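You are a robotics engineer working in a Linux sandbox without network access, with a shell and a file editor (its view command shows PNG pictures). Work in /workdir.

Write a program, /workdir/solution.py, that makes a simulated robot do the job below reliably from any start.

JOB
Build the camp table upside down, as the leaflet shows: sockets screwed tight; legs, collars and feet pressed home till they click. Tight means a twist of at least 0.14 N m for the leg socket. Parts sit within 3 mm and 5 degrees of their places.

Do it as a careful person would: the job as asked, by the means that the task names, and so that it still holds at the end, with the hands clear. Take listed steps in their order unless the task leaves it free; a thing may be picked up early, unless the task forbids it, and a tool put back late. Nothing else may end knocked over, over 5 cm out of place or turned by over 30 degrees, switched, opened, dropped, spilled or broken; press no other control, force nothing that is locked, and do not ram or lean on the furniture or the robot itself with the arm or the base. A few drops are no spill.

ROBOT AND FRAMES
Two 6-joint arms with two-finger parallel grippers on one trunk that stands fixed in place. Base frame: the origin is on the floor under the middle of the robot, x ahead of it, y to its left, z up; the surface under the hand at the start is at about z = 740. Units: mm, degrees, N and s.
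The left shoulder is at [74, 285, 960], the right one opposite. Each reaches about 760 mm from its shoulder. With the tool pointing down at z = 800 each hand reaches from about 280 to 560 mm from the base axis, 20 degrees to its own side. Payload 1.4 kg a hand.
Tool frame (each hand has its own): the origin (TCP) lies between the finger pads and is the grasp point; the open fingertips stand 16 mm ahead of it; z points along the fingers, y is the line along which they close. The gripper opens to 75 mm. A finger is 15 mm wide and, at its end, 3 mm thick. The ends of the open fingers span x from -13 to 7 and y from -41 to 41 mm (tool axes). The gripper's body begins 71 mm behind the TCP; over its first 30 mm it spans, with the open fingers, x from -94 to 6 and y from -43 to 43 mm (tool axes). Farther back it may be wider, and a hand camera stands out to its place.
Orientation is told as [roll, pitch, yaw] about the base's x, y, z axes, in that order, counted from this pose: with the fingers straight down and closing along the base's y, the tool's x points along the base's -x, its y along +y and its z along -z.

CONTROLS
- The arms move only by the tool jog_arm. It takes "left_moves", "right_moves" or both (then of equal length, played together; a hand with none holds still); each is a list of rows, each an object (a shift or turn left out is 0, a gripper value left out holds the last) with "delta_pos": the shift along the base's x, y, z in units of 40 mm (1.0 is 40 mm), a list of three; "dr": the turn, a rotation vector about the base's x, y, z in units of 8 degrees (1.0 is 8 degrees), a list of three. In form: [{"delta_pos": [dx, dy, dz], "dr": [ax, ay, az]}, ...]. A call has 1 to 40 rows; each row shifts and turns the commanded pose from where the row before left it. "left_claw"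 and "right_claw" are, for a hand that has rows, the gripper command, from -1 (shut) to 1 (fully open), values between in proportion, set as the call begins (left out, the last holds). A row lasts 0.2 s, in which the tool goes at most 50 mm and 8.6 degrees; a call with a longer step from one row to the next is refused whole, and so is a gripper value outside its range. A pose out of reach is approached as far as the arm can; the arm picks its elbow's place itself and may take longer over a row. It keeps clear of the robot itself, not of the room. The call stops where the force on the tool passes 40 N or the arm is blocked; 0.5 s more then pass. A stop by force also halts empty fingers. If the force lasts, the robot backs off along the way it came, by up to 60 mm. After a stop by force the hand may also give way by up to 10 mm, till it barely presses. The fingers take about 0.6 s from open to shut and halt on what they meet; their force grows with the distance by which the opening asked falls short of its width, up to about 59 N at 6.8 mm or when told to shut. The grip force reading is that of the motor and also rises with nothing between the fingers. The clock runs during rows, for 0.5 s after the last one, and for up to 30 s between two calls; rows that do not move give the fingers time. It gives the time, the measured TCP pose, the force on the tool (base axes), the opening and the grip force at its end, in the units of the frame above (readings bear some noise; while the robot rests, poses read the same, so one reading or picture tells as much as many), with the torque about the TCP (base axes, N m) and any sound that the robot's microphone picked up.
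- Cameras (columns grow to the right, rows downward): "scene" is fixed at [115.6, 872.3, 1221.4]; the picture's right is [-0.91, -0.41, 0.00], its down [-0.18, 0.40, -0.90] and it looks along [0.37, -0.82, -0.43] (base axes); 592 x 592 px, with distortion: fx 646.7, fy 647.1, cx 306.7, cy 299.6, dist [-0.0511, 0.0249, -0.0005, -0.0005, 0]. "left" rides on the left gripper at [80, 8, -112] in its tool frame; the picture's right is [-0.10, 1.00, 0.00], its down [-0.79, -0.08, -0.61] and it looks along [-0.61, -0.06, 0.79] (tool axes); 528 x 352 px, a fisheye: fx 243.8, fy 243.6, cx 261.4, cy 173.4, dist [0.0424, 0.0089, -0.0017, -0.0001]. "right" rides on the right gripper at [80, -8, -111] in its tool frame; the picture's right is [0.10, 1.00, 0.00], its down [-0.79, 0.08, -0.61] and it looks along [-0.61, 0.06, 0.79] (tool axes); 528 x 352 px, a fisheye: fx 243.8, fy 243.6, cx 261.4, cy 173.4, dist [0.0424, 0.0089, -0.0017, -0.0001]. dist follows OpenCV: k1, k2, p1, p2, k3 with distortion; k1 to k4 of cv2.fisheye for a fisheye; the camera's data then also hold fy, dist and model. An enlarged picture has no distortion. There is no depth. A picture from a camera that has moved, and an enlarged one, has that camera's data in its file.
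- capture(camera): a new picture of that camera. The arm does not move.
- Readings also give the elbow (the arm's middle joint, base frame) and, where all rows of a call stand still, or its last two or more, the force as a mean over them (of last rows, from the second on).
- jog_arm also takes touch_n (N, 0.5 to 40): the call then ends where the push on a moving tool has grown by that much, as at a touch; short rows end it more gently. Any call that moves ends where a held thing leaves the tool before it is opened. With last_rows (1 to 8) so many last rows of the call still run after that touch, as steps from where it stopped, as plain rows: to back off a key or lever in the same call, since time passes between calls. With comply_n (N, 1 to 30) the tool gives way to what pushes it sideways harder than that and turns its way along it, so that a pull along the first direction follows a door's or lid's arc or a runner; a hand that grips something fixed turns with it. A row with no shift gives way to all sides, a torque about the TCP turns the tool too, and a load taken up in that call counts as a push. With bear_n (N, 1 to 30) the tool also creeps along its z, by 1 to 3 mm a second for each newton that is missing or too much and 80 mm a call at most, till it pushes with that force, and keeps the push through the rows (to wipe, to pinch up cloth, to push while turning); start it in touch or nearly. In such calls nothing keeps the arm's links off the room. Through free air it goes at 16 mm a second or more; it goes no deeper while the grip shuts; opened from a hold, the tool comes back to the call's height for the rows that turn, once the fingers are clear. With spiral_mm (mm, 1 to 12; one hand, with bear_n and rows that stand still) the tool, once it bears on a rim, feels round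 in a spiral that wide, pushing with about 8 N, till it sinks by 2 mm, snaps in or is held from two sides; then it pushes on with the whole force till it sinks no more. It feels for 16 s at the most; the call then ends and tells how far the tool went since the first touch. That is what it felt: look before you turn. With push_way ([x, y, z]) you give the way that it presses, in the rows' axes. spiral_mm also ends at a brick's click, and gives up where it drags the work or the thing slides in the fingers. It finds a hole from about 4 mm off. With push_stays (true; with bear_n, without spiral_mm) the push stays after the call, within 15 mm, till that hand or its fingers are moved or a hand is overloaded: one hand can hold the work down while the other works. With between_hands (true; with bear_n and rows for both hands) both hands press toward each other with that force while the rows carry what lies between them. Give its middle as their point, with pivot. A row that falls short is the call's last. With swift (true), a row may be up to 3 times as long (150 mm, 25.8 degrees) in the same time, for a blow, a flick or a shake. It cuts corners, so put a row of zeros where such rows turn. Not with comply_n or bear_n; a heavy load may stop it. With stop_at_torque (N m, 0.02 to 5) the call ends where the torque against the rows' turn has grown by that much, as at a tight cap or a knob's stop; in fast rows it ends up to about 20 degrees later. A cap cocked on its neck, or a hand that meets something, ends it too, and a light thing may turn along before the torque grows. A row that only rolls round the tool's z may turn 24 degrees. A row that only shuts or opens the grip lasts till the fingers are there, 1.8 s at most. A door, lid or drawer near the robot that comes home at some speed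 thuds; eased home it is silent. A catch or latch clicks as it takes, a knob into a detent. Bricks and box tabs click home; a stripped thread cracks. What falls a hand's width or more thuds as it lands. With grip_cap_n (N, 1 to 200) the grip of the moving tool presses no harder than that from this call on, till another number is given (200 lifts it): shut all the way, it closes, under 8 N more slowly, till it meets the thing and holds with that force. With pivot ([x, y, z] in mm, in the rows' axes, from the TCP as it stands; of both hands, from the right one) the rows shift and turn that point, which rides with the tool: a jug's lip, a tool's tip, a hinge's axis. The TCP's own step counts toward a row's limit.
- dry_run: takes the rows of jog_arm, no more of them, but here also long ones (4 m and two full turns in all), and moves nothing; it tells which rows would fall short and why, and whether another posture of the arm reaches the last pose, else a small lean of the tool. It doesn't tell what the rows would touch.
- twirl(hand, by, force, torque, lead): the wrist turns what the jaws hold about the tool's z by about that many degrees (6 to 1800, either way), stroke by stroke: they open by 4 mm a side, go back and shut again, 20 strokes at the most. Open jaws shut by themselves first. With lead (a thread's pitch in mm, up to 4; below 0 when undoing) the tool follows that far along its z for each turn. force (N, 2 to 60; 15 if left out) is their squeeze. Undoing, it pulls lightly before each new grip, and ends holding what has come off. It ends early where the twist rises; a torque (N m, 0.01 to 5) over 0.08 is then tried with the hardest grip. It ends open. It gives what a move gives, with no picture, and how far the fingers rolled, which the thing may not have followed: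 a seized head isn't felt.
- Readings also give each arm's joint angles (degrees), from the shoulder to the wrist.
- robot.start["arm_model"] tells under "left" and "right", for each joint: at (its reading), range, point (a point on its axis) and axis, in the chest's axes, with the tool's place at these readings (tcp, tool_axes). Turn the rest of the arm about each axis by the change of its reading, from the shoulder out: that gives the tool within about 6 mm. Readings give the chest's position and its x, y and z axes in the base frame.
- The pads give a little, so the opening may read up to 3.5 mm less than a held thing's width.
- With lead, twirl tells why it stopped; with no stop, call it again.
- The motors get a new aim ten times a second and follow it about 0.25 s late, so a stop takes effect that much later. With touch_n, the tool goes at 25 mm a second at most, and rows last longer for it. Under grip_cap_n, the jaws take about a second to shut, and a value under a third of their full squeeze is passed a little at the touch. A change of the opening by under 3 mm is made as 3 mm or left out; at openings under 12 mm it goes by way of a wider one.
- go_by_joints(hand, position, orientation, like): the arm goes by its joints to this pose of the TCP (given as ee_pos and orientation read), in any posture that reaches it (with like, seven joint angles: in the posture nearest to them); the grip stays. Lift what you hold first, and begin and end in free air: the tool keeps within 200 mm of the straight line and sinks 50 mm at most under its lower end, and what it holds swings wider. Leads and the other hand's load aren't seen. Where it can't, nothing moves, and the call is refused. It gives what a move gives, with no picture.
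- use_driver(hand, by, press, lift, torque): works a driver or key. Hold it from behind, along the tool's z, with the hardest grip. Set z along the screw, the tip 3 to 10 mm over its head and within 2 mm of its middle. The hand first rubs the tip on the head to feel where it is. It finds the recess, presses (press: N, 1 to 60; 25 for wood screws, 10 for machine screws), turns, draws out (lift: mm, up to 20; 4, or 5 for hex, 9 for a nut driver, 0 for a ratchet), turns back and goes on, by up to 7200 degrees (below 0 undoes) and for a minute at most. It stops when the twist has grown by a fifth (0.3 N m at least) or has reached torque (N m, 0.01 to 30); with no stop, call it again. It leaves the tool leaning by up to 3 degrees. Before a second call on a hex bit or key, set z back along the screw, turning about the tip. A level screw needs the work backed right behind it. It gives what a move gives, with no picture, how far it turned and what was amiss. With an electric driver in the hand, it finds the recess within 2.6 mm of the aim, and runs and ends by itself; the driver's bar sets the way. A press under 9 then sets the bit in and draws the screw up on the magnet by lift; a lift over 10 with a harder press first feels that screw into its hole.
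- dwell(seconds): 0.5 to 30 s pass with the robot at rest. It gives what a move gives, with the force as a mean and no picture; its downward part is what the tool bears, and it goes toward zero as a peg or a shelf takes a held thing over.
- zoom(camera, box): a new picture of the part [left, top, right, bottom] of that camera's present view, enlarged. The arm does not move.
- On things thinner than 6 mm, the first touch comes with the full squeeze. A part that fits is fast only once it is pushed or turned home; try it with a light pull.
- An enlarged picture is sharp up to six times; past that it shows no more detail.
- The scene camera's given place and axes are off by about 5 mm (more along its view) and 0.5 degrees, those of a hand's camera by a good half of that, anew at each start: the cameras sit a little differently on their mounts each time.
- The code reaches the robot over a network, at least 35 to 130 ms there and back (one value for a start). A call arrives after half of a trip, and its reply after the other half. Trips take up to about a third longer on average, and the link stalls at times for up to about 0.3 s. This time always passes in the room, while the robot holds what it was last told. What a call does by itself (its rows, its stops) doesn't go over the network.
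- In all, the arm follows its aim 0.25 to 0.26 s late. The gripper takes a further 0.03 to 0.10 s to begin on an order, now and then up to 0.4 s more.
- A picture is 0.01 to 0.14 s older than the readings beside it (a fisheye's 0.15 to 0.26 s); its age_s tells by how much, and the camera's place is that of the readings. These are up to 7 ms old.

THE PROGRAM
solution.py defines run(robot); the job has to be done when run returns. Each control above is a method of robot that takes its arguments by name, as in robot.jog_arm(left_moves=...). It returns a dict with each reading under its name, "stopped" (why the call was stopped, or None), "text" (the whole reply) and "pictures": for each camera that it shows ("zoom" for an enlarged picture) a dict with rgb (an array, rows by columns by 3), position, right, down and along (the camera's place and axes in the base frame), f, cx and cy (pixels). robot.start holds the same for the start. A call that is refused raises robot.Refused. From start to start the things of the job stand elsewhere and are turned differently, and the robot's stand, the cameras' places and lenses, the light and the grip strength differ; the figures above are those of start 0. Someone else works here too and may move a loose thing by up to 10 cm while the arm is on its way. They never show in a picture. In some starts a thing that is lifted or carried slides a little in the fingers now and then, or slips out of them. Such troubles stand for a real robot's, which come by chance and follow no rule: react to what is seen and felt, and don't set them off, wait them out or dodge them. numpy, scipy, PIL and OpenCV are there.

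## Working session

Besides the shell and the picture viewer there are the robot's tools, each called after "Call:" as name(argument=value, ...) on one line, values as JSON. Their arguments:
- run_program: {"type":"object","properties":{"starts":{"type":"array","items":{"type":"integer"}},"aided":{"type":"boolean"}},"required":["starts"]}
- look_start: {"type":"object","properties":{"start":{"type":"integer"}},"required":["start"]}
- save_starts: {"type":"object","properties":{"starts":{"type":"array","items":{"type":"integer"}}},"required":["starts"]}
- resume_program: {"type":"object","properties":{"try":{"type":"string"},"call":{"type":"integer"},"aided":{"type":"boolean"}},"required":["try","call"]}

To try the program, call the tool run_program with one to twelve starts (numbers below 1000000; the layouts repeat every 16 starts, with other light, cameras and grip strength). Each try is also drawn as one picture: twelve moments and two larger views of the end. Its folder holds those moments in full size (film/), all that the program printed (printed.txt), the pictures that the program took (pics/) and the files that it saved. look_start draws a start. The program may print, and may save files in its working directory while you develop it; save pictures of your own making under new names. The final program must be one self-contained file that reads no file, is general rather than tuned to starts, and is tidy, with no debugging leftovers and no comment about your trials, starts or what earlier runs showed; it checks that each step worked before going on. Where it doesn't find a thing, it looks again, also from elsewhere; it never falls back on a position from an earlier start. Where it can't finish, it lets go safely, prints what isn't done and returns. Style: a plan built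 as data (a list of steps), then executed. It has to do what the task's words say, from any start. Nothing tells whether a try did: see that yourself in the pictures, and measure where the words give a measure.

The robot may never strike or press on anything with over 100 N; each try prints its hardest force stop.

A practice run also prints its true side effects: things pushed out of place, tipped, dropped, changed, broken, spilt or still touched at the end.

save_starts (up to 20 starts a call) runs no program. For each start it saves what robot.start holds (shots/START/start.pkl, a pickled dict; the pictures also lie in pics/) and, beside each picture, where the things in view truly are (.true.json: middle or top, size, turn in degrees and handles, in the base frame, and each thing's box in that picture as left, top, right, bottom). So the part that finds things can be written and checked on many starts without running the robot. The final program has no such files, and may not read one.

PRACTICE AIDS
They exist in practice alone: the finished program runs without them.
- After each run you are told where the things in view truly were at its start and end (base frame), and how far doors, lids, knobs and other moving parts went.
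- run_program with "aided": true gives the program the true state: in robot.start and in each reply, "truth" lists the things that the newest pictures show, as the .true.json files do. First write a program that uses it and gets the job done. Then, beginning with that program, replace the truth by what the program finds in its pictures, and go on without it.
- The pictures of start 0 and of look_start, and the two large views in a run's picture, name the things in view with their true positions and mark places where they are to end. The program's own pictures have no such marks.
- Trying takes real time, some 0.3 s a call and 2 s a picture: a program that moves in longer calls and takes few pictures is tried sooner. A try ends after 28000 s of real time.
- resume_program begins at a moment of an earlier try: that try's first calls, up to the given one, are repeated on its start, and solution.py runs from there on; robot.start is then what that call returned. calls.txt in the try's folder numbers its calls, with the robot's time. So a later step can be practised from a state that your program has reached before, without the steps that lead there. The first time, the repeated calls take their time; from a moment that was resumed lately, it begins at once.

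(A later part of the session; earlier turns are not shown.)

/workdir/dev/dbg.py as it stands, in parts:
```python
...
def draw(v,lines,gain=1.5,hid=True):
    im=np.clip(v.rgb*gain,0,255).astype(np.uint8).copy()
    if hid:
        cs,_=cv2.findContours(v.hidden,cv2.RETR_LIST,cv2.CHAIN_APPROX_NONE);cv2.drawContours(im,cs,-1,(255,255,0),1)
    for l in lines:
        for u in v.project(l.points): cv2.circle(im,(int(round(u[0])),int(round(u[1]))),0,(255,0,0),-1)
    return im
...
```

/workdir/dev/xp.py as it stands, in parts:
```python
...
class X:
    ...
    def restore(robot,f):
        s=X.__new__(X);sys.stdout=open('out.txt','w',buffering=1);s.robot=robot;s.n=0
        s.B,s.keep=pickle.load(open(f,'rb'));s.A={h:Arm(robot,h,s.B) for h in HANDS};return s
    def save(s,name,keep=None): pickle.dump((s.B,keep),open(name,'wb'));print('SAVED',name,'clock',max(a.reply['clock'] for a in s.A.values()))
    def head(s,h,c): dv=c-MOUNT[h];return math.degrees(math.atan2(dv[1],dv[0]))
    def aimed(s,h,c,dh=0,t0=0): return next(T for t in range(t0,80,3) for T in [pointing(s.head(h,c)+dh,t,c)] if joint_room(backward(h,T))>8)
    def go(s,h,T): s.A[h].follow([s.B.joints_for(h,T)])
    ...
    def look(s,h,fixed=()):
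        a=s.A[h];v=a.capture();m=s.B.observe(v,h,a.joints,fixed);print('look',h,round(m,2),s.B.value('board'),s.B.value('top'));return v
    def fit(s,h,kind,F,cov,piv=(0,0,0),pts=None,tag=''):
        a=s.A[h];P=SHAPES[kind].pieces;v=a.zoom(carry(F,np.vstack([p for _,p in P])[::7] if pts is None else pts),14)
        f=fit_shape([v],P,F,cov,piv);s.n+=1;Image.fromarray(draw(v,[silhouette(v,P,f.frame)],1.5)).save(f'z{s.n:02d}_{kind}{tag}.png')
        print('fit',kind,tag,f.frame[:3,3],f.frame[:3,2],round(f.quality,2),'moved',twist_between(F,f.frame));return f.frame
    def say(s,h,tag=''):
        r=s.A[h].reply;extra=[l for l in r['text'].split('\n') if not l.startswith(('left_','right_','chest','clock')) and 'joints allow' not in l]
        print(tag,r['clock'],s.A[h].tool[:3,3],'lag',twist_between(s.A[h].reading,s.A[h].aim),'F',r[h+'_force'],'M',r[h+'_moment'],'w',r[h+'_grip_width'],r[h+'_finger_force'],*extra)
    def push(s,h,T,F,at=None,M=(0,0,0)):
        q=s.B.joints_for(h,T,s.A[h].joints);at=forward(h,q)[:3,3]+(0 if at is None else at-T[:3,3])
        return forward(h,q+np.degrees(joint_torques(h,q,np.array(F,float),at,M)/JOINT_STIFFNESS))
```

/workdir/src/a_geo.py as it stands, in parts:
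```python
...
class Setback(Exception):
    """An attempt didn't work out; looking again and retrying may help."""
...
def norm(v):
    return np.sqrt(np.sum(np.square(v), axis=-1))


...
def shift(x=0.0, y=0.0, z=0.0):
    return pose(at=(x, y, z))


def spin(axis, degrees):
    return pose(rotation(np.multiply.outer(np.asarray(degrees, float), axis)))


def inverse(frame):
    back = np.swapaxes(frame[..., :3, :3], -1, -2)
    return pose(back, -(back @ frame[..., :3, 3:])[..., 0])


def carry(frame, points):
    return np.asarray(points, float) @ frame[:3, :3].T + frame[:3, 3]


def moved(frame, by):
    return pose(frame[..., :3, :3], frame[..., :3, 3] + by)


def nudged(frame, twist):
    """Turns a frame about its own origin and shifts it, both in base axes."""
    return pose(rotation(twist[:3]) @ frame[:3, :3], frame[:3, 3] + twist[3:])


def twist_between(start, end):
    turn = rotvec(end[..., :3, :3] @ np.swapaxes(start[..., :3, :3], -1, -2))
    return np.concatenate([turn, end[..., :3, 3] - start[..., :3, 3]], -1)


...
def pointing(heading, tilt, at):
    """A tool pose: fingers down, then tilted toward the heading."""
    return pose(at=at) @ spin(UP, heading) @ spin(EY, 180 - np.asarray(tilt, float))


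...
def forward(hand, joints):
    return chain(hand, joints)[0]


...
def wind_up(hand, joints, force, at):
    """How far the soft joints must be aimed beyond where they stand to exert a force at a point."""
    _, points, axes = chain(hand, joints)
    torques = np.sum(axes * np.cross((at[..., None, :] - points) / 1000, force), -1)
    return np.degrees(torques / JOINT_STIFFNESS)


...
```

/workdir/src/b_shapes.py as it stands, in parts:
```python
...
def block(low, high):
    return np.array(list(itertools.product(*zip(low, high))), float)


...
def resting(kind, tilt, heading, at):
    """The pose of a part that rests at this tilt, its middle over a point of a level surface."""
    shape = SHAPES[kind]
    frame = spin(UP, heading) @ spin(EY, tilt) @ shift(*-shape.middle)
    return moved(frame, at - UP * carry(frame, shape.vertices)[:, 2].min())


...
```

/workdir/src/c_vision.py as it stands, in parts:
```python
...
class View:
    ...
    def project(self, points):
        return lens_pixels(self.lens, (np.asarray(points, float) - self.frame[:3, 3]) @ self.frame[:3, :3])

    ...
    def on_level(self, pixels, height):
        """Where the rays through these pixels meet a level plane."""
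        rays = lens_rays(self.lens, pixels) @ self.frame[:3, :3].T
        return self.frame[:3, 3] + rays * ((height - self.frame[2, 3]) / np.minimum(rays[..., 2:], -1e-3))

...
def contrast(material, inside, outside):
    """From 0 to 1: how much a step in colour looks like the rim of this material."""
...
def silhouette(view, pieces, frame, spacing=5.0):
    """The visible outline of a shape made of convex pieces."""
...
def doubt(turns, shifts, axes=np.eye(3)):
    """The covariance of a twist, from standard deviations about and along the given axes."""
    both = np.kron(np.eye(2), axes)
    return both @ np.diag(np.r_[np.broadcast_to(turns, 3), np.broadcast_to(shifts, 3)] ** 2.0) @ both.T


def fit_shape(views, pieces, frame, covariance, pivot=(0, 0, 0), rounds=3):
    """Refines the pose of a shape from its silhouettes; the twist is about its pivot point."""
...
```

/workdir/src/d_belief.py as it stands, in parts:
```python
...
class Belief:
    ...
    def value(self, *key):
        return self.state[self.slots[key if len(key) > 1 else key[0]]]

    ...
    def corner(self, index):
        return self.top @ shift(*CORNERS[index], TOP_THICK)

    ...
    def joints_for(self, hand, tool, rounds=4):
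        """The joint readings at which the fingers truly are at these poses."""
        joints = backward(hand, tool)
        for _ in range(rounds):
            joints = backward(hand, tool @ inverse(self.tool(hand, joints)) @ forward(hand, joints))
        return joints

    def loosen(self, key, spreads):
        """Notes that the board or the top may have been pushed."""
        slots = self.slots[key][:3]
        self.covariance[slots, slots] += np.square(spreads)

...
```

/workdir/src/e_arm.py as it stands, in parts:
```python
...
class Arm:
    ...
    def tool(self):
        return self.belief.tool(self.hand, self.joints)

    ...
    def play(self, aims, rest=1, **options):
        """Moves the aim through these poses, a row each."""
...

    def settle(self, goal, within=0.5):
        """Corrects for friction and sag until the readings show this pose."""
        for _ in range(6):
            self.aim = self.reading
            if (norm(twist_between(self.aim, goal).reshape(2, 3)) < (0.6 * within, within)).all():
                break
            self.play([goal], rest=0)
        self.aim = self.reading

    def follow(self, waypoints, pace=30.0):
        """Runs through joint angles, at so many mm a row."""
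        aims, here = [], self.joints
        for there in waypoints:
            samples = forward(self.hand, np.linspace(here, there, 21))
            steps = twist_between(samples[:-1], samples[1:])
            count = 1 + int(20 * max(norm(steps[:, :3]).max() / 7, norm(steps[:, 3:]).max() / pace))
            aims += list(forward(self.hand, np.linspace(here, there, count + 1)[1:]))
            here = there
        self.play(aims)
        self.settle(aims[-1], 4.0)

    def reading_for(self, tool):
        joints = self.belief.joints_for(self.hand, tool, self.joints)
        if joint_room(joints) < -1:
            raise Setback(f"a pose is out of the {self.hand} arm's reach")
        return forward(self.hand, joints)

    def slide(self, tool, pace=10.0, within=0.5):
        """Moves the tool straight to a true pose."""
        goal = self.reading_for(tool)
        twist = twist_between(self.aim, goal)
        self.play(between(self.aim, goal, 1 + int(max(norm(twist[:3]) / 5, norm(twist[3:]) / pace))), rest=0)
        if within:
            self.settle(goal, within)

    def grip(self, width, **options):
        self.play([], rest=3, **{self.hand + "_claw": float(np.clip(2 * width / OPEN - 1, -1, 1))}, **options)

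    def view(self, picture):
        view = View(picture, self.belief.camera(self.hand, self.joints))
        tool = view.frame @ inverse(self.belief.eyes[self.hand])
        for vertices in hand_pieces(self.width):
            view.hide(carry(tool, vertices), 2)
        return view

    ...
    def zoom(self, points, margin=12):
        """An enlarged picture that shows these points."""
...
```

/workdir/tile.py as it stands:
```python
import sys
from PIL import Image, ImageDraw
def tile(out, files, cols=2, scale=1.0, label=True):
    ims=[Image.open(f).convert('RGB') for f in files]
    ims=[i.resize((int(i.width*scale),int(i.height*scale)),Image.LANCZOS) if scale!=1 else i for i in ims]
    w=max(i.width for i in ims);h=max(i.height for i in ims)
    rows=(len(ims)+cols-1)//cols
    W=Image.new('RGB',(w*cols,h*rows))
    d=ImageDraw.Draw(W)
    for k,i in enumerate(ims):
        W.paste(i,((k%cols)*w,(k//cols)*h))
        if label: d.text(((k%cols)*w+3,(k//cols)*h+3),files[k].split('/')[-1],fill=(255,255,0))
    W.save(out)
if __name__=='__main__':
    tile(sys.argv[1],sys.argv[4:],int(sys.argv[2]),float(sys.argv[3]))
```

View /workdir/start0/pics/000_scene.png

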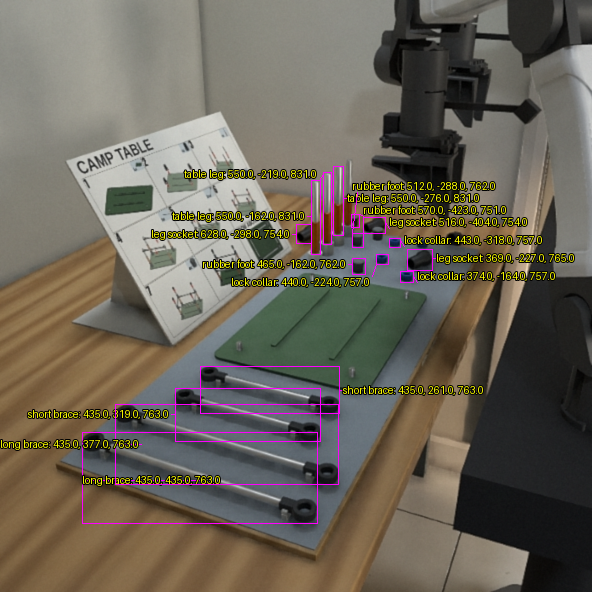

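```bash
cd /workdir; ls shots/0 shots/0/pics; python -c "
import json
d=json.load(open('shots/0/pics/000_scene.true.json'))
print(json.dumps(d)[:3500])
"; cat solution.py; ls runs/010_start6; cat dev/t7.py
```

```text
shots/0:
pics
start.pkl

shots/0/pics:
000_left.json
000_left.png
000_left.true.json
000_right.json
000_right.png
000_right.true.json
000_scene.json
000_scene.png
000_scene.true.json
{"time_s": 0.0, "things": [{"name": "long brace", "centre": [435.0, 435.0, 763.0], "size": [284.0, 24.0, 10.0], "yaw": 0.0, "tilt": 0, "foot_top_z": [758.0, 768.0], "box": [82, 432, 317, 523]}, {"name": "short brace", "centre": [435.0, 319.0, 763.0], "size": [194.0, 24.0, 10.0], "yaw": 0.0, "tilt": 0, "foot_top_z": [758.0, 768.0], "box": [175, 388, 320, 441]}, {"name": "long brace", "centre": [435.0, 377.0, 763.0], "size": [284.0, 24.0, 10.0], "yaw": 0.0, "tilt": 0, "foot_top_z": [758.0, 768.0], "box": [115, 404, 338, 484]}, {"name": "short brace", "centre": [435.0, 261.0, 763.0], "size": [194.0, 24.0, 10.0], "yaw": 0.0, "tilt": 0, "foot_top_z": [758.0, 768.0], "box": [200, 366, 339, 413]}, {"name": "leg socket", "centre": [369.0, -227.0, 765.0], "size": [30.0, 30.0, 40.0], "yaw": 128.0, "tilt": 96, "foot_top_z": [744.0, 785.0], "box": [407, 249, 432, 270]}, {"name": "table leg", "centre": [550.0, -162.0, 831.0], "size": [16.0, 16.0, 160.0], "yaw": -90.0, "tilt": 0, "foot_top_z": [751.0, 911.0], "box": [311, 180, 320, 254]}, {"name": "lock collar", "centre": [374.0, -164.0, 757.0], "size": [22.0, 22.0, 12.0], "yaw": 56.0, "tilt": 0, "foot_top_z": [751.0, 763.0], "box": [400, 271, 413, 282]}, {"name": "rubber foot", "centre": [465.0, -162.0, 762.0], "size": [23.0, 23.0, 23.0], "yaw": -90.0, "tilt": 0, "foot_top_z": [751.0, 774.0], "box": [352, 258, 365, 274]}, {"name": "leg socket",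 "centre": [516.0, -404.0, 754.0], "size": [30.0, 30.0, 40.0], "yaw": 124.0, "tilt": 96, "foot_top_z": [733.0, 774.0], "box": [363, 217, 385, 233]}, {"name": "table leg", "centre": [550.0, -219.0, 831.0], "size": [16.0, 16.0, 160.0], "yaw": -90.0, "tilt": 0, "foot_top_z": [751.0, 911.0], "box": [323, 172, 331, 244]}, {"name": "lock collar", "centre": [440.0, -224.0, 757.0], "size": [22.0, 22.0, 12.0], "yaw": 167.0, "tilt": 0, "foot_top_z": [751.0, 763.0], "box": [376, 254, 388, 264]}, {"name": "rubber foot", "centre": [570.0, -423.0, 751.0], "size": [23.0, 23.0, 23.0], "yaw": -133.0, "tilt": 0, "foot_top_z": [740.0, 763.0], "box": [351, 214, 359, 227]}, {"name": "leg socket", "centre": [628.0, -298.0, 754.0], "size": [30.0, 30.0, 40.0], "yaw": -20.0, "tilt": 96, "foot_top_z": [733.0, 774.0], "box": [296, 224, 311, 243]}, {"name": "table leg", "centre": [550.0, -276.0, 831.0], "size": [16.0, 16.0, 160.0], "yaw": -90.0, "tilt": 0, "foot_top_z": [751.0, 911.0], "box": [333, 166, 343, 235]}, {"name": "lock collar", "centre": [443.0, -318.0, 757.0], "size": [22.0, 22.0, 12.0], "yaw": 43.0, "tilt": 0, "foot_top_z": [751.0, 763.0], "box": [389, 238, 400, 247]}, {"name": "rubber foot", "centre": [512.0, -288.0, 762.0], "size": [23.0, 23.0, 23.0], "yaw": -141.0, "tilt": 0, "foot_top_z": [751.0, 774.0], "box": [352, 233, 363, 247]}]}
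import sys
sys.path.insert(0,'/workdir/dev')
from xp import *
def run(robot):
    x=X(robot,['right']);B=x.B;h='right';a=x.A[h]
    F=B.board@shift(482-485,-231-50,14)@spin(UP,-90)@spin(EY,96)@shift(z=-20)
    x.go(h,pointing(10,15,carry(F,(0,0,20))+[0,0,70]));x.look(h)
    F=x.fit(h,'socket',F,doubt([.3,.3,6],[4,4,.5]),(0,0,20))
    ax=F[:3,2];hd=math.degrees(math.atan2(ax[1],ax[0]));G=pointing(hd,-36,carry(F,(0,0,31)))@shift(z=-8)
    print(B.joints_for(h,G));x.go(h,moved(G,60*UP));a.grip(38);a.slide(moved(G,25*UP));x.look(h)
    a.slide(G);x.say(h,'at');a.grip(0);x.say(h,'shut');assert 20<a.width<27
    held=inverse(a.tool)@F;a.slide(moved(a.tool,80*UP),within=0);x.say(h,'lifted')
    def tool_at(P,head):
        T=P@inverse(held);cur=math.degrees(math.atan2(T[1,1],T[0,1]))-90
        return P@spin(UP,head-cur)@inverse(held)
    C=B.corner(2);hd=x.head(h,C[:3,3])+40
    x.go(h,tool_at(C@shift(z=70),hd));a.slide(tool_at(C@shift(z=25),hd));x.look(h)
    held=inverse(a.tool)@x.fit(h,'socket',a.tool@held,doubt(2,1.5),(0,0,20),tag='held');print(held)
    x.fit(h,'stud',B.corner(2),doubt(.01,[1,1,.5]))
    a.slide(tool_at(B.corner(2)@shift(z=15),hd));x.say(h,'hover');x.save('hover.pkl',(held,hd))
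    C=B.corner(2);rel=lambda:carry(inverse(C)@a.tool,held[:3,3])
    for z in (12,9,6,3,0,-3,-6):
        a.play([a.reading_for(tool_at(C@shift(z=z),hd))],rest=0);x.say(h,f'z{z} {rel()}')
    x.look(h);x.fit(h,'socket',a.tool@held,doubt(1,1),(0,0,20),tag='down')
    z=rel()[2]
    for stroke in range(14):
        for k in range(1,5):
            a.play([x.push(h,tool_at(C@shift(z=z),hd-20*k+d),(0,0,-3)) for d in (15,10,5,0)],rest=0);x.say(h,f's{stroke}.{k} {rel()}')
        a.play([a.reading],rest=0);a.grip(36);a.play([a.reading_for(tool_at(C@shift(z=z),hd-80+8*k)) for k in range(1,11)],rest=0)
        x.look(h);C=B.corner(2);S=x.fit(h,'socket',C@shift(z=z),doubt(.5,[.5,.5,2]));z=max(0,S[2,3]-C[2,3]);print('height',S[2,3]-C[2,3])
        a.slide(tool_at(C@shift(z=z),hd),within=1);a.grip(0);assert 20<a.width<27
        if abs(B.value('top')[0]-B.value('board')[0])>10: break
    a.grip(44);a.slide(a.tool@shift(z=-60));x.look(h)
calls.txt
film
film.png
out.txt
pics
printed.txt
solution.py
z01_socket.png
from dbg import *
B,_,_=start_belief(0);c=[]
for e in pickle.load(open(f'/workdir/runs/005_start0/log.pkl','rb')):
    h=e['cam'];v,q=mkview(B,e['pic'],h,75);B.observe(v,h,q)
    P=np.linspace((160,-430,870),(160,430,870),60);c.append((v.sees(P).mean(),v))
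c.sort(key=lambda t:-t[0]);ims=[]
for f,v in c[:6]:
    print(f,v.frame[:3,3]);im=np.clip(v.rgb*2.,0,255).astype(np.uint8)
    for (x,z),col in (((178,844),(255,0,0)),((150,895),(0,255,0)),((150,850),(0,255,255))):
        for u in v.project(np.linspace((x,-430,z),(x,430,z),90)): cv2.circle(im,tuple(int(a) for a in u),1,col,-1)
    ims.append(im)
sheet(ims,3)
```

```bash
cd /workdir; cat runs/010_start6/out.txt; cat runs/010_start6/printed.txt | head -30; python - <<'E'
import json,glob
for s in range(16):
    seen={}
    for f in glob.glob(f'shots/{s}/pics/*.true.json'):
        for t in json.load(open(f))['things']:
            if t['name'] in('leg socket',): seen[tuple(t['centre'])]=(t['yaw'],t['tilt'])
    print(s,[(tuple(int(v) for v in k),v) for k,v in seen.items()])
E
```

```text
look right 0.88 [ -1.08 484.24  43.5  750.99] [ -1.21 485.88  42.04]
look right 0.76 [ -0.51 486.13  44.57 751.79] [ -0.74 487.58  43.2 ]
look right 0.85 [ -0.41 486.51  45.9  752.4 ] [ -0.56 487.78  44.79]
look right 0.85 [ -0.16 487.92  46.68 752.  ] [ -0.32 489.14  45.8 ]
fit socket  [ 479.97 -217.12  768.36] [ 0.23 -0.97 -0.11] 0.27 moved [ 0.11  0.01 13.61 -1.68 -1.94 -0.13]
[-8.92 65.69 65.65 64.77 56.72 65.41]
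look right 0.87 [ -0.31 487.04  46.05 750.6 ] [ -0.46 488.26  44.71]
at 42.0 [ 489.82 -251.18  778.09] lag [0. 0. 0. 0. 0. 0.] F [-7.0, 2.0, 20.4] M [-1.91, -1.17, -0.56] w 37.4 0.0
shut 43.5 [ 496.17 -253.23  776.51] lag [ 0.25  1.91  0.19 -6.4   2.    1.6 ] F [-5.0, -1.1, 19.5] M [-1.52, -0.77, -0.39] w 22.0 51.9
lifted 45.7 [ 489.02 -259.35  787.77] lag [ 3.04 -1.    0.81  7.32  5.89 68.73] F [0.9, -0.6, 0.1] M [0.0, -0.01, -0.03] w 22.0 52.0
Traceback (most recent call last):
  File "solution.py", line 17, in run
    x.go(h,tool_at(C@shift(z=70),hd));a.slide(tool_at(C@shift(z=25),hd));x.look(h)
    ~~~~^^^^^^^^^^^^^^^^^^^^^^^^^^^^^
  File "/workdir/dev/xp.py", line 23, in go
    def go(s,h,T): s.A[h].follow([s.B.joints_for(h,T)])
                   ~~~~~~~~~~~~~^^^^^^^^^^^^^^^^^^^^^^^
  File "/workdir/src/e_arm.py", line 75, in follow
    self.play(aims)
    ~~~~~~~~~^^^^^^
  File "/workdir/src/e_arm.py", line 55, in play
    raise Setback(f"the {self.hand} arm was stopped: {self.reply['stopped']}")
lib.Setback: the right arm was stopped: stopped in row 12 (right hand): the held thing left the tool; the commanded pose is now the measured one
0 [((369, -227, 765), (128.0, 96)), ((516, -404, 754), (124.0, 96)), ((628, -298, 754), (-20.0, 96))]
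1 [((311, -354, 754), (169.0, 96)), ((246, -258, 753), (123.0, 97)), ((451, -376, 754), (-65.0, 96))]
2 [((364, -110, 760), (-161.0, 74)), ((390, -278, 765), (-87.0, 96)), ((419, -440, 754), (-66.0, 96))]
3 [((351, -336, 765), (-103.0, 96)), ((554, -454, 754), (-88.0, 95)), ((299, -444, 754), (-172.0, 96))]
4 [((354, -143, 754), (-86.0, 95)), ((491, -355, 754), (163.0, 96)), ((696, -374, 754), (-107.0, 96))]
5 [((282, 217, 765), (103.0, 96)), ((476, -275, 754), (-92.0, 96)), ((631, -115, 754), (8.0, 95))]
6 [((482, -231, 765), (0.0, 96)), ((540, -240, 765), (-3.0, 96)), ((301, -132, 754), (113.0, 96))]
7 [((565, -507, 754), (122.0, 96)), ((341, -123, 760), (-165.0, 0)), ((356, -310, 754), (74.0, 96))]
8 [((286, -136, 753), (-149.0, 99)), ((394, -226, 765), (-158.0, 96)), ((512, -427, 754), (-163.0, 96))]
9 [((201, -325, 754), (-130.0, 95)), ((351, -356, 754), (123.0, 96)), ((236, -94, 765), (44.0, 96))]
10 [((346, -293, 765), (178.0, 96)), ((347, -347, 765), (-178.0, 96)), ((431, -419, 754), (156.0, 96))]
11 [((237, -100, 760), (167.0, 0)), ((615, -301, 754), (-50.0, 96)), ((298, -294, 765), (-44.0, 96))]
12 [((721, -338, 754), (21.0, 96)), ((585, -493, 754), (-167.0, 96)), ((513, -325, 765), (-158.0, 96))]
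13 [((462, -431, 761), (-86.0, 121)), ((238, -444, 754), (-111.0, 96)), ((339, -437, 759), (-45.0, 77))]
14 [((203, -374, 754), (159.0, 95)), ((305, -396, 754), (-99.0, 96)), ((447, -181, 765), (46.0, 96))]
15 [((512, -441, 754), (-89.0, 96)), ((302, -171, 765), (109.0, 96)), ((294, -239, 765), (-29.0, 96))]
```

View /workdir/runs/010_start6/z01_socket.png

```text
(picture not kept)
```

```bash
cd /workdir; python - <<'E'
import re
p='src/c_vision.py';s=open(p).read()
s=s.rstrip('\n')+'''


def rim_maps(view, material, shrink):
    """For twelve outward directions, how much each pixel of a shrunken picture looks like a rim."""
    small = cv2.resize(view.image, None, fx=1 / shrink, fy=1 / shrink, interpolation=cv2.INTER_AREA)
    blind = cv2.dilate(cv2.resize(view.hidden, small.shape[1::-1], interpolation=cv2.INTER_NEAREST), np.ones((3, 3)))
    grid = np.moveaxis(np.indices(blind.shape, np.float32)[::-1], 0, -1)
    maps = []
    for direction in RING[::4].astype(np.float32):
        inside, outside, left, right = (cv2.remap(small, grid + step, None, cv2.INTER_LINEAR, borderMode=cv2.BORDER_REPLICATE)
                                        for step in (-direction, direction, direction[::-1] * np.float32([1, -1]),
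                                                     direction[::-1] * np.float32([-1, 1])))
        across, along = norm(outside - inside), norm(right - left)
        strength = contrast(material, inside, outside) * np.clip(2 - 2.2 * along / (across + 1e-3), 0, 1)
        spread = cv2.GaussianBlur(cv2.dilate(strength.astype(np.float32), np.ones((3, 3))), (0, 0), 1.0)
        maps.append(np.where(blind, 0.3, spread))
    return np.array(maps, np.float32)


def search(view, guesses, reach):
    """Slides each guess (kind, pose) up to a reach in mm across the picture; lists (score, kind, pose), best first."""
    centre = carry(guesses[0][1], SHAPES[guesses[0][0]].middle)
    scale = norm(view.project(centre + view.frame[:3, 0]) - view.project(centre))
    shrink = max(1.0, scale / 1.5)
    far = int(reach * scale / shrink) + 1
    maps = functools.cache(lambda material: np.pad(rim_maps(view, material, shrink), [(0, 0)] + [(far, far)] * 2,
                                                   constant_values=0.2))
    found = []
    for kind, frame in guesses:
        line = silhouette(view, SHAPES[kind].pieces, frame, 2.5 * shrink)
        pixels = np.clip((view.project(line.points) + 0.5) / shrink, 0, np.array(view.hidden.shape[::-1]) / shrink - 2)
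        directions = np.rint(np.arctan2(line.normals[:, 1], line.normals[:, 0]) * 6 / math.pi).astype(int)
        scores = np.zeros((2 * far + 1, 2 * far + 1), np.float32)
        for material, direction, (u, v) in zip(line.materials, directions, pixels.astype(int)):
            scores += maps(material)[direction, v:v + 2 * far + 1, u:u + 2 * far + 1]
        step = (np.array(np.unravel_index(scores.argmax(), scores.shape))[::-1] - far) * shrink
        middle = carry(frame, SHAPES[kind].middle)
        there = view.on_level(view.project(middle) + step, middle[2])
        found.append((scores.max() / max(len(pixels), 20), kind, moved(frame, there - middle)))
    return sorted(found, key=lambda entry: -entry[0])


'''
open(p,'w').write(s)
p='src/e_arm.py';s=open(p).read()
s=s.replace("self.belief.joints_for(self.hand, tool, self.joints)","self.belief.joints_for(self.hand, tool)")
old=s[s.index("    def settle"):s.index("    def follow")]
new='''    def settle(self, goal, within=0.5, give=12.0):
        """Corrects for friction and sag until the readings show this pose, but pushes on nothing."""
        wound = np.zeros(6)
        for _ in range(6):
            self.aim = self.reading
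            error = twist_between(self.aim, goal)
            if (norm(error.reshape(2, 3)) < (0.6 * within, within)).all():
                break
            if norm(wound[3:]) > give and norm(error[3:]) > 2:
                self.play([nudged(self.aim, -wound)])
                self.aim = self.reading
                raise Setback(f"something is in the {self.hand} hand's way")
            self.play([goal], rest=0)
            wound += error
        self.aim = self.reading

'''
s=s.replace(old,new).replace("self.settle(aims[-1], 4.0)","self.settle(aims[-1], 4.0, 30.0)")
open(p,'w').write(s)
p='dev/xp.py';s=open(p).read()
s=s[:s.index("    def push")]+'''    def push(s,h,T,F,at=None):
        q=s.B.joints_for(h,T);at=forward(h,q)[:3,3]+(0 if at is None else at-T[:3,3])
        return forward(h,q+wind_up(h,q,np.array(F,float),at))
    def find(s,h,kind,c,tilts=None,reach=25):
        a=s.A[h];v=a.zoom(c+block((-35,-35,0),(35,35,25)),0)
        G=[(kind,resting(kind,t,hd,c)) for t in tilts or SHAPES[kind].tilts for hd in (range(0,360,12) if t%180 else [0])]
        R=search(v,G,reach);print([(round(float(r[0]),2),r[2][:3,2].round(2).tolist()) for r in R[:4]])
        f=fit_shape([v],SHAPES[kind].pieces,R[0][2],doubt([.3,.3,5],[1.5,1.5,.7]),SHAPES[kind].middle);s.n+=1
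        Image.fromarray(draw(v,[silhouette(v,SHAPES[kind].pieces,f.frame)],1.5)).save(f'z{s.n:02d}_{kind}.png')
        print('found',kind,f.frame[:3,3],f.frame[:3,2],round(f.quality,2));return f.frame
'''
open(p,'w').write(s)
E
cat > solution.py <<'E'
import sys
sys.path.insert(0,'/workdir/dev')
from xp import *
def run(robot):
    x=X(robot,['right']);B=x.B;h='right';a=x.A[h]
    c=carry(B.board,(341-535,-123+50,-11))
    x.go(h,x.aimed(h,c+[0,0,110]));x.look(h)
    F=x.find(h,'socket',c)
    G=pointing(x.head(h,c),0,carry(F,(0,0,37)))
    print(B.joints_for(h,G));a.grip(40);a.slide(moved(G,36*UP));x.look(h)
    F=x.fit(h,'socket',F,doubt([.3,.3,.1],[2,2,1]),(0,0,20));G=pointing(x.head(h,c),0,carry(F,(0,0,37)))
    a.slide(G);x.say(h,'at');a.grip(0);x.say(h,'shut');assert 20<a.width<27
    held=inverse(a.tool)@F;a.slide(moved(a.tool,80*UP),within=0);x.say(h,'lifted')
    def tool_at(P,head):
        T=P@inverse(held);cur=math.degrees(math.atan2(T[1,1],T[0,1]))-90
        return P@spin(UP,head-cur)@inverse(held)
    C=B.corner(2);hd=x.head(h,C[:3,3])
    x.go(h,tool_at(C@shift(z=70),hd));a.slide(tool_at(C@shift(z=25),hd));x.look(h)
    held=inverse(a.tool)@x.fit(h,'socket',a.tool@held,doubt(2,1.5),(0,0,20),tag='held');print(held)
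    x.fit(h,'stud',B.corner(2),doubt(.01,[1,1,.5]))
    a.slide(tool_at(B.corner(2)@shift(z=15),hd));x.say(h,'hover');x.save('hover.pkl',(held,hd))
    C=B.corner(2);rel=lambda:carry(inverse(C)@a.tool,held[:3,3])
    for z in (12,9,6,3,0,-3,-6):
        a.play([a.reading_for(tool_at(C@shift(z=z),hd))],rest=0);x.say(h,f'z{z} {rel()}')
    x.look(h);x.fit(h,'socket',a.tool@held,doubt(1,1),(0,0,20),tag='down')
    z=rel()[2]
    for stroke in range(8):
        for k in range(1,4):
            a.play([x.push(h,tool_at(C@shift(z=z),hd-30*k+d),(0,0,-3)) for d in (22.5,15,7.5,0)],rest=0);x.say(h,f's{stroke}.{k} {rel()}')
        a.play([a.reading],rest=0);a.grip(36);a.play([a.reading_for(tool_at(C@shift(z=z),hd-90+7.5*k)) for k in range(1,13)],rest=0)
        x.look(h);C=B.corner(2);S=x.fit(h,'socket',C@shift(z=z),doubt(.5,[.5,.5,2]));z=max(0,S[2,3]-C[2,3]);print('height',S[2,3]-C[2,3])
        a.slide(tool_at(C@shift(z=z),hd),within=1);a.grip(0);assert 20<a.width<27
        if abs(B.value('top')[0]-B.value('board')[0])>10: break
    a.grip(44);a.slide(a.tool@shift(z=-60));x.look(h)
E
```

```text
(no output)
```

Call:
run_program(starts=[7])

```text
start 7: the program ran to its end; ended at 192 s after 176 calls; force stops 0; side effects: none; picture: runs/011_start7/film.png
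truly, at the start (base frame, mm): long brace middle [535.0, 335.0, 763.0], turned 0.0 degrees; short brace middle [535.0, 219.0, 763.0], turned 0.0 degrees; long brace middle [535.0, 277.0, 763.0], turned 0.0 degrees; short brace middle [535.0, 161.0, 763.0], turned 0.0 degrees; leg socket middle [565.0, -507.0, 754.0], turned 122.0 degrees; table leg middle [650.0, -262.0, 831.0], turned -90.0 degrees; lock collar middle [492.0, -247.0, 757.0], turned 143.0 degrees; rubber foot middle [542.0, -251.0, 762.0], turned -130.0 degrees; leg socket middle [341.0, -123.0, 760.0], turned -165.0 degrees; table leg middle [650.0, -319.0, 831.0], turned -90.0 degrees; lock collar middle [378.0, -238.0, 757.0], turned -111.0 degrees; rubber foot middle [617.0, -314.0, 762.0], turned 3.0 degrees; leg socket middle [356.0, -310.0, 754.0], turned 74.0 degrees; table leg middle [650.0, -376.0, 831.0], turned -90.0 degrees; lock collar middle [486.0, -398.0, 757.0], turned -3.0 degrees; rubber foot middle [565.0, -376.0, 762.0], turned -90.0 degrees
truly, at the end (base frame, mm): long brace middle [535.0, 335.0, 763.0], turned 0.0 degrees; short brace middle [535.0, 219.0, 763.0], turned 0.0 degrees; long brace middle [535.0, 277.0, 763.0], turned 0.0 degrees; short brace middle [535.0, 161.0, 763.0], turned 0.0 degrees; leg socket middle [565.0, -507.0, 754.0], turned 122.0 degrees; table leg middle [650.0, -262.0, 831.0], turned -90.0 degrees; lock collar middle [492.0, -247.0, 757.0], turned 143.0 degrees; rubber foot middle [542.0, -251.0, 762.0], turned -130.0 degrees; leg socket middle [450.0, -181.0, 778.0], turned 177.0 degrees; table leg middle [650.0, -319.0, 831.0], turned -90.0 degrees; lock collar middle [378.0, -238.0, 757.0], turned -111.0 degrees; rubber foot middle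 [617.0, -314.0, 762.0], turned 3.0 degrees; leg socket middle [356.0, -310.0, 754.0], turned 74.0 degrees; table leg middle [650.0, -376.0, 831.0], turned -90.0 degrees; lock collar middle [486.0, -398.0, 757.0], turned -3.0 degrees; rubber foot middle [565.0, -376.0, 762.0], turned -90.0 degrees
```

```bash
cd /workdir; cut -c1-220 runs/011_start7/out.txt | head -75; python tile.py pics/t.png 4 0.6 runs/011_start7/z0[1-8]*.png
```

```text
look right 0.88 [ -2.04 526.04 -58.94 751.77] [ -1.97 528.22 -58.34]
look right 0.77 [ -1.45 531.35 -62.31 752.2 ] [ -1.5  532.96 -59.03]
look right 0.85 [ -1.47 531.61 -63.21 752.13] [ -1.63 532.85 -59.65]
look right 0.88 [ -1.42 532.88 -62.42 750.06] [ -1.61 533.85 -58.63]
[(0.83, [0.0, 0.0, 1.0]), (0.67, [0.0, 0.0, -1.0]), (0.61, [0.8, 0.58, -0.11]), (0.58, [0.66, 0.74, -0.11])]
found socket [ 334.61 -124.15  742.88] [0.01 0.   1.  ] 0.75
[ 33.14  34.98 108.03  33.7   88.61   0.44]
look right 0.88 [ -1.44 533.36 -62.19 751.06] [ -1.66 534.27 -58.28]
fit socket  [ 335.59 -123.6   742.84] [0.01 0.01 1.  ] 0.7 moved [-0.23  0.02  0.    0.98  0.55 -0.04]
at 37.2 [ 336.09 -123.51  779.25] lag [0. 0. 0. 0. 0. 0.] F [1.3, -0.6, -1.0] M [0.01, -0.03, -0.02] w 40.0 0.0
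shut 38.6 [ 335.61 -123.71  779.56] lag [-0.11 -0.19  0.09  0.5   0.2  -0.3 ] F [0.4, -0.3, 0.2] M [0.01, -0.07, 0.01] w 23.0 50.0
lifted 40.8 [ 335.94 -122.45  859.51] lag [ 0.03 -0.03  0.19 -0.28 -1.28  0.01] F [-0.8, -0.2, -0.9] M [-0.02, -0.01, -0.03] w 23.0 50.6
look right 0.81 [ -1.56 533.77 -62.54 751.14] [ -1.81 534.32 -58.81]
fit socket held [ 446.7  -184.82  784.72] [0.01 0.   1.  ] 0.63 moved [-0.13  0.93 -0.11 -1.14 -0.02  0.07]
[[-0.85 -0.52 -0.03  0.98]
 [-0.52  0.85 -0.    0.3 ]
 [ 0.02  0.01 -1.   36.62]
 [ 0.    0.    0.    1.  ]]
fit stud  [ 444.69 -184.6   756.12] [-0.  0.  1.] 0.03 moved [-0.   -0.   -0.   -0.57  1.47 -0.01]
hover 56.7 [ 446.72 -185.53  809.88] lag [0. 0. 0. 0. 0. 0.] F [-0.3, -0.7, 0.7] M [-0.04, 0.0, 0.01] w 23.0 50.0
SAVED hover.pkl clock 56.7
z12 [-0.97  0.36 12.17] 57.5 [ 444.45 -185.94  804.94] lag [ 0.   -0.04  0.06  0.97 -0.39 -0.15] F [1.0, 0.3, 0.3] M [-0.01, 0.04, -0.02] w 23.0 50.4
z9 [-0.88  0.45 11.66] 58.3 [ 444.54 -185.85  804.44] lag [ 0.   -0.04  0.06  0.93 -0.46 -2.64] F [1.6, 0.3, 1.5] M [-0.06, 0.03, 0.02] w 23.0 50.5
z6 [-0.69  0.65 11.36] 59.1 [ 444.74 -185.65  804.13] lag [ 0.   -0.04 -0.04  0.8  -0.63 -5.33] F [-1.0, 0.6, 3.6] M [-0.04, 0.05, 0.02] w 23.0 49.9
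z3 [-0.55  0.56 11.15] 59.9 [ 444.81 -185.76  803.92] lag [-0.03  0.05  0.06  0.76 -0.5  -8.12] F [-1.7, -0.2, 2.7] M [-0.03, 0.0, 0.01] w 23.0 50.3
z0 [-0.1   0.74  5.  ] 60.7 [ 445.15 -185.64  797.77] lag [-0.09  0.24  0.05  0.33 -0.67 -5.  ] F [-0.8, 0.2, 4.2] M [-0.13, 0.08, 0.02] w 22.8 50.1
z-3 [-0.    0.54  4.9 ] 61.5 [ 445.24 -185.84  797.67] lag [-0.09  0.24  0.05  0.29 -0.44 -7.89] F [0.1, -0.5, 4.4] M [-0.01, 0.07, 0.04] w 22.8 50.6
z-6 [-0.01  0.74  4.59] 62.3 [ 445.24 -185.65  797.36] lag [ -0.09   0.24   0.05   0.36  -0.61 -10.58] F [-0.9, -0.4, 4.9] M [0.0, 0.08, 0.05] w 22.8 49.8
look right 0.81 [ -1.66 533.64 -62.3  751.3 ] [ -1.88 533.99 -58.88]
fit socket down [ 444.11 -185.44  762.57] [0.01 0.01 1.  ] 0.7 moved [-0.8   0.67  0.   -0.97 -0.55  1.21]
s0.1 [0.29 0.02 4.98] 64.3 [ 445.52 -186.15  797.75] lag [-0.26  0.83 -0.8  -3.58 -2.18 -7.18] F [-2.5, -1.4, 4.8] M [0.08, 0.0, 0.07] w 22.8 50.1
s0.2 [ 0.93 -2.02  5.05] 65.7 [ 445.98 -188.08  797.82] lag [-0.4   0.97 -0.72 -5.06 -0.97 -7.45] F [0.6, -0.5, 3.5] M [0.02, -0.07, 0.08] w 22.8 49.7
s0.3 [ 0.21 -3.16  5.29] 67.2 [ 445.09 -188.78  798.06] lag [-0.12  1.32 -0.4  -5.7  -0.73 -7.95] F [1.8, -0.4, 5.8] M [-0.02, 0.03, 0.05] w 22.8 50.3
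look right 0.8 [ -1.71 533.62 -61.98 751.44] [ -1.91 533.83 -58.9 ]
fit socket  [ 443.59 -185.11  763.91] [-0.    0.01  1.  ] 0.68 moved [-0.42 -0.28  0.02 -0.97  0.89  2.25]
height 7.469190634467054
s1.1 [ 0.42 -0.15  7.24] 81.2 [ 444.94 -186.23  800.32] lag [-0.23  0.84 -0.73 -3.66 -2.03 -7.18] F [-0.7, -1.9, 2.3] M [0.25, -0.08, 0.07] w 22.6 50.2
s1.2 [ 1.11 -1.68  7.45] 82.6 [ 445.38 -187.34  800.53] lag [ 0.09  1.1  -0.59 -5.09 -1.65 -7.56] F [3.4, -1.1, 3.2] M [0.08, 0.09, 0.04] w 22.6 49.6
s1.3 [ 1.08 -4.02  7.71] 84.2 [ 445.38 -189.33  800.78] lag [ 0.27  1.07 -0.2  -6.64 -0.1  -8.05] F [4.7, 0.2, 3.5] M [0.0, 0.41, 0.05] w 22.8 49.8
look right 0.83 [ -1.74 533.45 -61.56 751.56] [ -1.9  533.53 -58.74]
fit socket  [ 443.83 -185.77  762.93] [0.01 0.01 1.  ] 0.65 moved [-0.49  0.37  0.02 -0.44  0.08 -1.1 ]
height 6.3717036867590195
s2.1 [ 1.6  -1.51  5.31] 95.5 [ 445.71 -187.68  798.5 ] lag [-0.52  0.97 -0.9  -4.85 -0.41 -6.37] F [1.9, 0.5, 3.0] M [-0.09, 0.1, 0.05] w 22.8 50.3
s2.2 [ 2.16 -3.77  4.61] 96.9 [ 446.02 -189.63  797.81] lag [-0.36  1.19 -0.67 -6.16  0.83 -5.85] F [1.6, 0.1, 8.5] M [-0.05, -0.02, 0.07] w 22.8 49.5
s2.3 [ 1.38 -4.6   5.22] 98.4 [ 445.12 -190.19  798.41] lag [-0.33  1.5  -0.88 -6.75  0.94 -6.74] F [1.7, -0.8, 6.0] M [-0.09, 0.01, 0.03] w 22.8 50.2
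look right 0.8 [ -1.72 533.38 -61.12 751.68] [ -1.87 533.37 -58.53]
fit socket  [ 443.57 -184.92  763.42] [-0.  0.  1.] 0.66 moved [-0.27 -0.24 -0.01 -0.62  0.77  0.37]
height 6.740193779781293
s3.1 [ 1.09 -0.21  4.97] 108.7 [ 445.09 -185.96  798.29] lag [-0.17  1.06 -0.73 -4.27 -2.01 -5.66] F [4.7, -0.9, 2.7] M [0.21, 0.25, 0.08] w 22.8 50.0
s3.2 [ 0.72 -1.77  4.52] 110.2 [ 444.51 -187.28  797.84] lag [-0.16  1.26 -0.55 -4.66 -1.43 -5.37] F [0.9, -0.2, 2.8] M [0.04, 0.07, 0.09] w 22.8 49.8
s3.3 [ 0.19 -3.23  4.95] 111.6 [ 443.81 -188.41  798.27] lag [-0.05  1.6  -0.28 -5.49 -0.75 -6.07] F [3.2, 0.0, 1.5] M [-0.02, 0.2, 0.07] w 22.8 50.3
look right 0.84 [ -1.73 533.26 -60.7  751.9 ] [ -1.86 533.15 -58.35]
fit socket  [ 442.81 -184.86  762.64] [0.01 0.01 1.  ] 0.68 moved [-0.47  0.58  0.01 -1.16  0.66 -1.  ]
height 5.740479423295142
s4.1 [ 0.52 -0.37  5.6 ] 125.2 [ 444.46 -185.97  799.14] lag [-0.24  0.81 -0.45 -3.8  -1.82 -7.26] F [-0.7, -1.4, 1.2] M [0.08, 0.0, 0.03] w 22.8 50.3
s4.2 [ 1.32 -1.85  5.7 ] 126.7 [ 444.91 -187.26  799.24] lag [-0.24  1.22 -0.25 -5.26 -1.29 -7.57] F [5.1, -0.6, 3.4] M [0.1, 0.32, 0.03] w 22.8 50.2
s4.3 [ 0.28 -3.82  5.55] 128.1 [ 443.86 -188.91  799.08] lag [-0.16  1.29 -0.07 -5.75 -0.06 -7.65] F [2.8, -0.2, 2.6] M [-0.03, -0.03, 0.06] w 22.8 50.1
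look right 0.83 [ -1.71 533.13 -60.19 752.09] [ -1.83 532.93 -58.07]
fit socket  [ 443.   -184.89  762.39] [0.01 0.01 1.  ] 0.67 moved [-0.46  0.4   0.02 -0.81  0.4  -0.44]
height 5.299814587937362
s5.1 [ 0.72 -1.26  4.39] 138.5 [ 444.52 -186.69  798.12] lag [-0.29  0.76 -1.14 -4.04 -0.81 -6.45] F [-1.0, -1.5, 2.5] M [0.22, -0.13, 0.07] w 22.8 50.5
s5.2 [ 1.1  -2.5   4.34] 139.9 [ 444.64 -187.92  798.07] lag [-0.61  1.03 -0.75 -5.15 -0.34 -6.64] F [2.1, -1.6, 4.2] M [-0.03, 0.0, 0.06] w 22.8 49.8
s5.3 [ 0.66 -3.35  4.04] 141.5 [ 443.97 -188.36  797.77] lag [-0.35  1.5  -0.78 -5.98 -0.36 -6.61] F [-0.7, -1.5, 4.5] M [-0.08, -0.01, 0.08] w 22.8 50.7
look right 0.84 [ -1.66 532.97 -59.77 752.  ] [ -1.76 532.68 -57.72]
fit socket  [ 443.56 -185.86  761.92] [0.   0.01 1.  ] 0.67 moved [-0.32  0.15  0.   -0.16 -0.82 -0.38]
height 4.916120199763327
s6.1 [ 1.71 -1.16  5.11] 155.8 [ 445.05 -186.39  798.75] lag [-0.32  1.32 -0.81 -4.76 -0.91 -7.62] F [1.3, -1.5, 2.4] M [0.08, -0.01, 0.03] w 22.8 50.2
s6.2 [ 1.14 -3.01  4.91] 157.2 [ 444.41 -187.72  798.54] lag [ 0.11  1.3  -0.77 -5.04 -0.29 -7.52] F [1.6, -0.3, -0.1] M [0.17, -0.18, 0.08] w 22.8 50.6
s6.3 [ 0.77 -4.01  5.25] 158.6 [ 443.98 -188.27  798.88] lag [ 0.41  1.46 -0.49 -6.11 -0.22 -8.1 ] F [6.0, -1.5, 1.6] M [0.02, 0.15, 0.07] w 22.8 49.5
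look right 0.82 [ -1.64 532.76 -59.2  752.13] [ -1.74 532.39 -57.41]
fit socket  [ 442.74 -184.64  761.68] [0.01 0.01 1.  ] 0.62 moved [-0.37  0.41  0.09 -0.74  0.13 -0.37]
height 4.545824264618204
s7.1 [ 1.92 -2.    3.97] 170.6 [ 445.47 -187.06  797.74] lag [-0.47  0.62 -1.03 -5.41  0.09 -6.82] F [-0.9, -0.2, 2.1] M [0.07, -0.23, 0.07] w 22.8 50.1
s7.2 [ 2.25 -2.87  4.16] 172.1 [ 445.36 -187.64  797.93] lag [-0.38  1.19 -0.46 -6.27 -0.1  -7.23] F [2.8, -1.4, 3.1] M [0.08, 0.04, 0.07] w 22.8 49.9
s7.3 [ 1.08 -4.93  4.16] 173.5 [ 444.03 -189.49  797.92] lag [-0.45  1.49 -0.35 -6.47  1.32 -7.5 ] F [2.3, 0.1, 4.6] M [-0.09, 0.02, 0.04] w 22.8 49.9
```

View /workdir/pics/t.png

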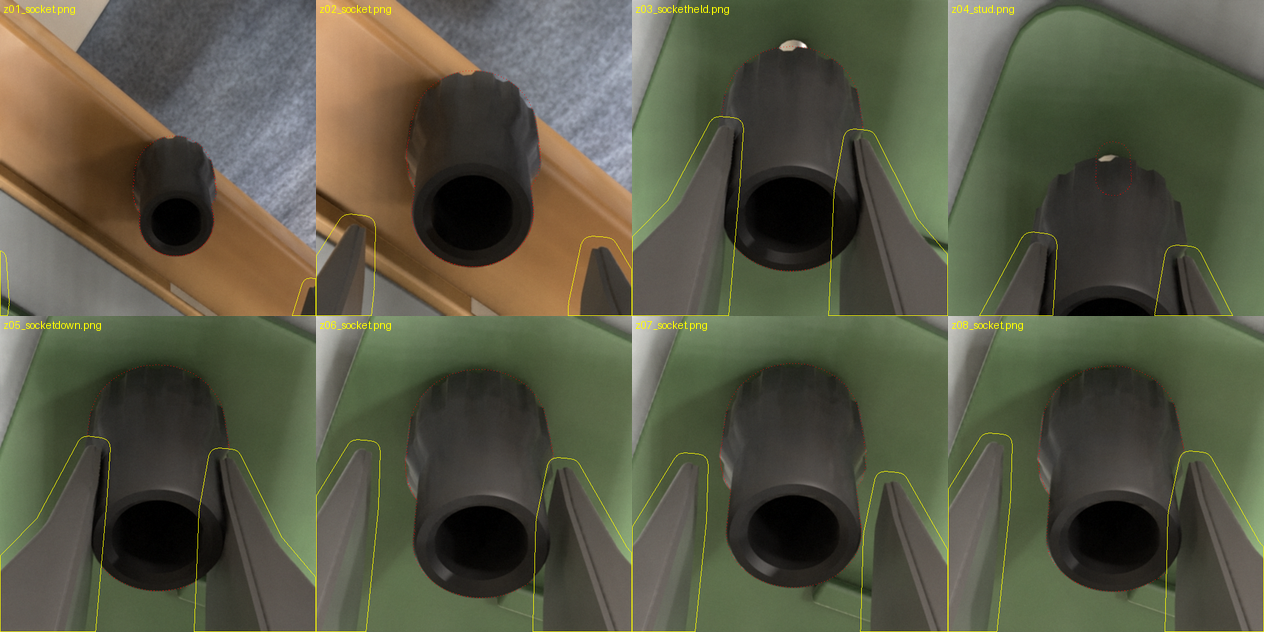

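```bash
cd /workdir; tail -8 runs/011_start7/calls.txt | cut -c1-150; cat > solution.py <<'E'
import sys
sys.path.insert(0,'/workdir/dev')
from xp import *
def run(robot):
    x=X.restore(robot,'/workdir/runs/011_start7/hover.pkl');B=x.B;h='right';a=x.A[h];held,hd=x.keep
    def tool_at(P,head):
        T=P@inverse(held);cur=math.degrees(math.atan2(T[1,1],T[0,1]))-90
        return P@spin(UP,head-cur)@inverse(held)
    B.loosen('top',[.5,2,2])
    for d in (0,-90,80,-45,40):
        a.slide(tool_at(B.corner(2)@shift(z=60),hd+d),within=2);x.look(h)
    z=2
    for stroke in range(7):
        C=B.corner(2);rel=lambda:carry(inverse(C)@a.tool,held[:3,3])
        a.slide(tool_at(C@shift(z=z),hd+60),within=1);x.look(h);C=B.corner(2);a.slide(tool_at(C@shift(z=z),hd+60),within=.7);a.grip(0);assert 20<a.width<27
        try:
            for k in range(1,9):
                a.play([a.reading_for(tool_at(C@shift(z=z),hd+60-15*k+d)) for d in (10,5,0)],rest=0,stop_at_torque=.2);x.say(h,f's{stroke}.{k} {rel()}')
        except Setback as e: print(e);x.say(h,'stop')
        B.loosen('top',[2,3,3]);x.look(h);C=B.corner(2);print(rel())
        S=x.fit(h,'socket',C@shift(z=z),doubt(.1,[.1,.1,2]));print('height',S[2,3]-C[2,3]);z=max(0,z-.4)
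        a.grip(40);a.slide(moved(a.tool,0*UP),within=1)
        if abs(B.value('top')[0]-B.value('board')[0])>10: break
    a.grip(44);a.slide(a.tool@shift(z=-60));x.look(h);x.save('end.pkl',x.keep)
E
```

```text
169 187.3 s jog_arm
170 188.2 s jog_arm
171 189.0 s jog_arm
172 189.8 s jog_arm
173 190.6 s jog_arm
174 191.4 s jog_arm
175 192.2 s jog_arm
176 192.2 s capture
```

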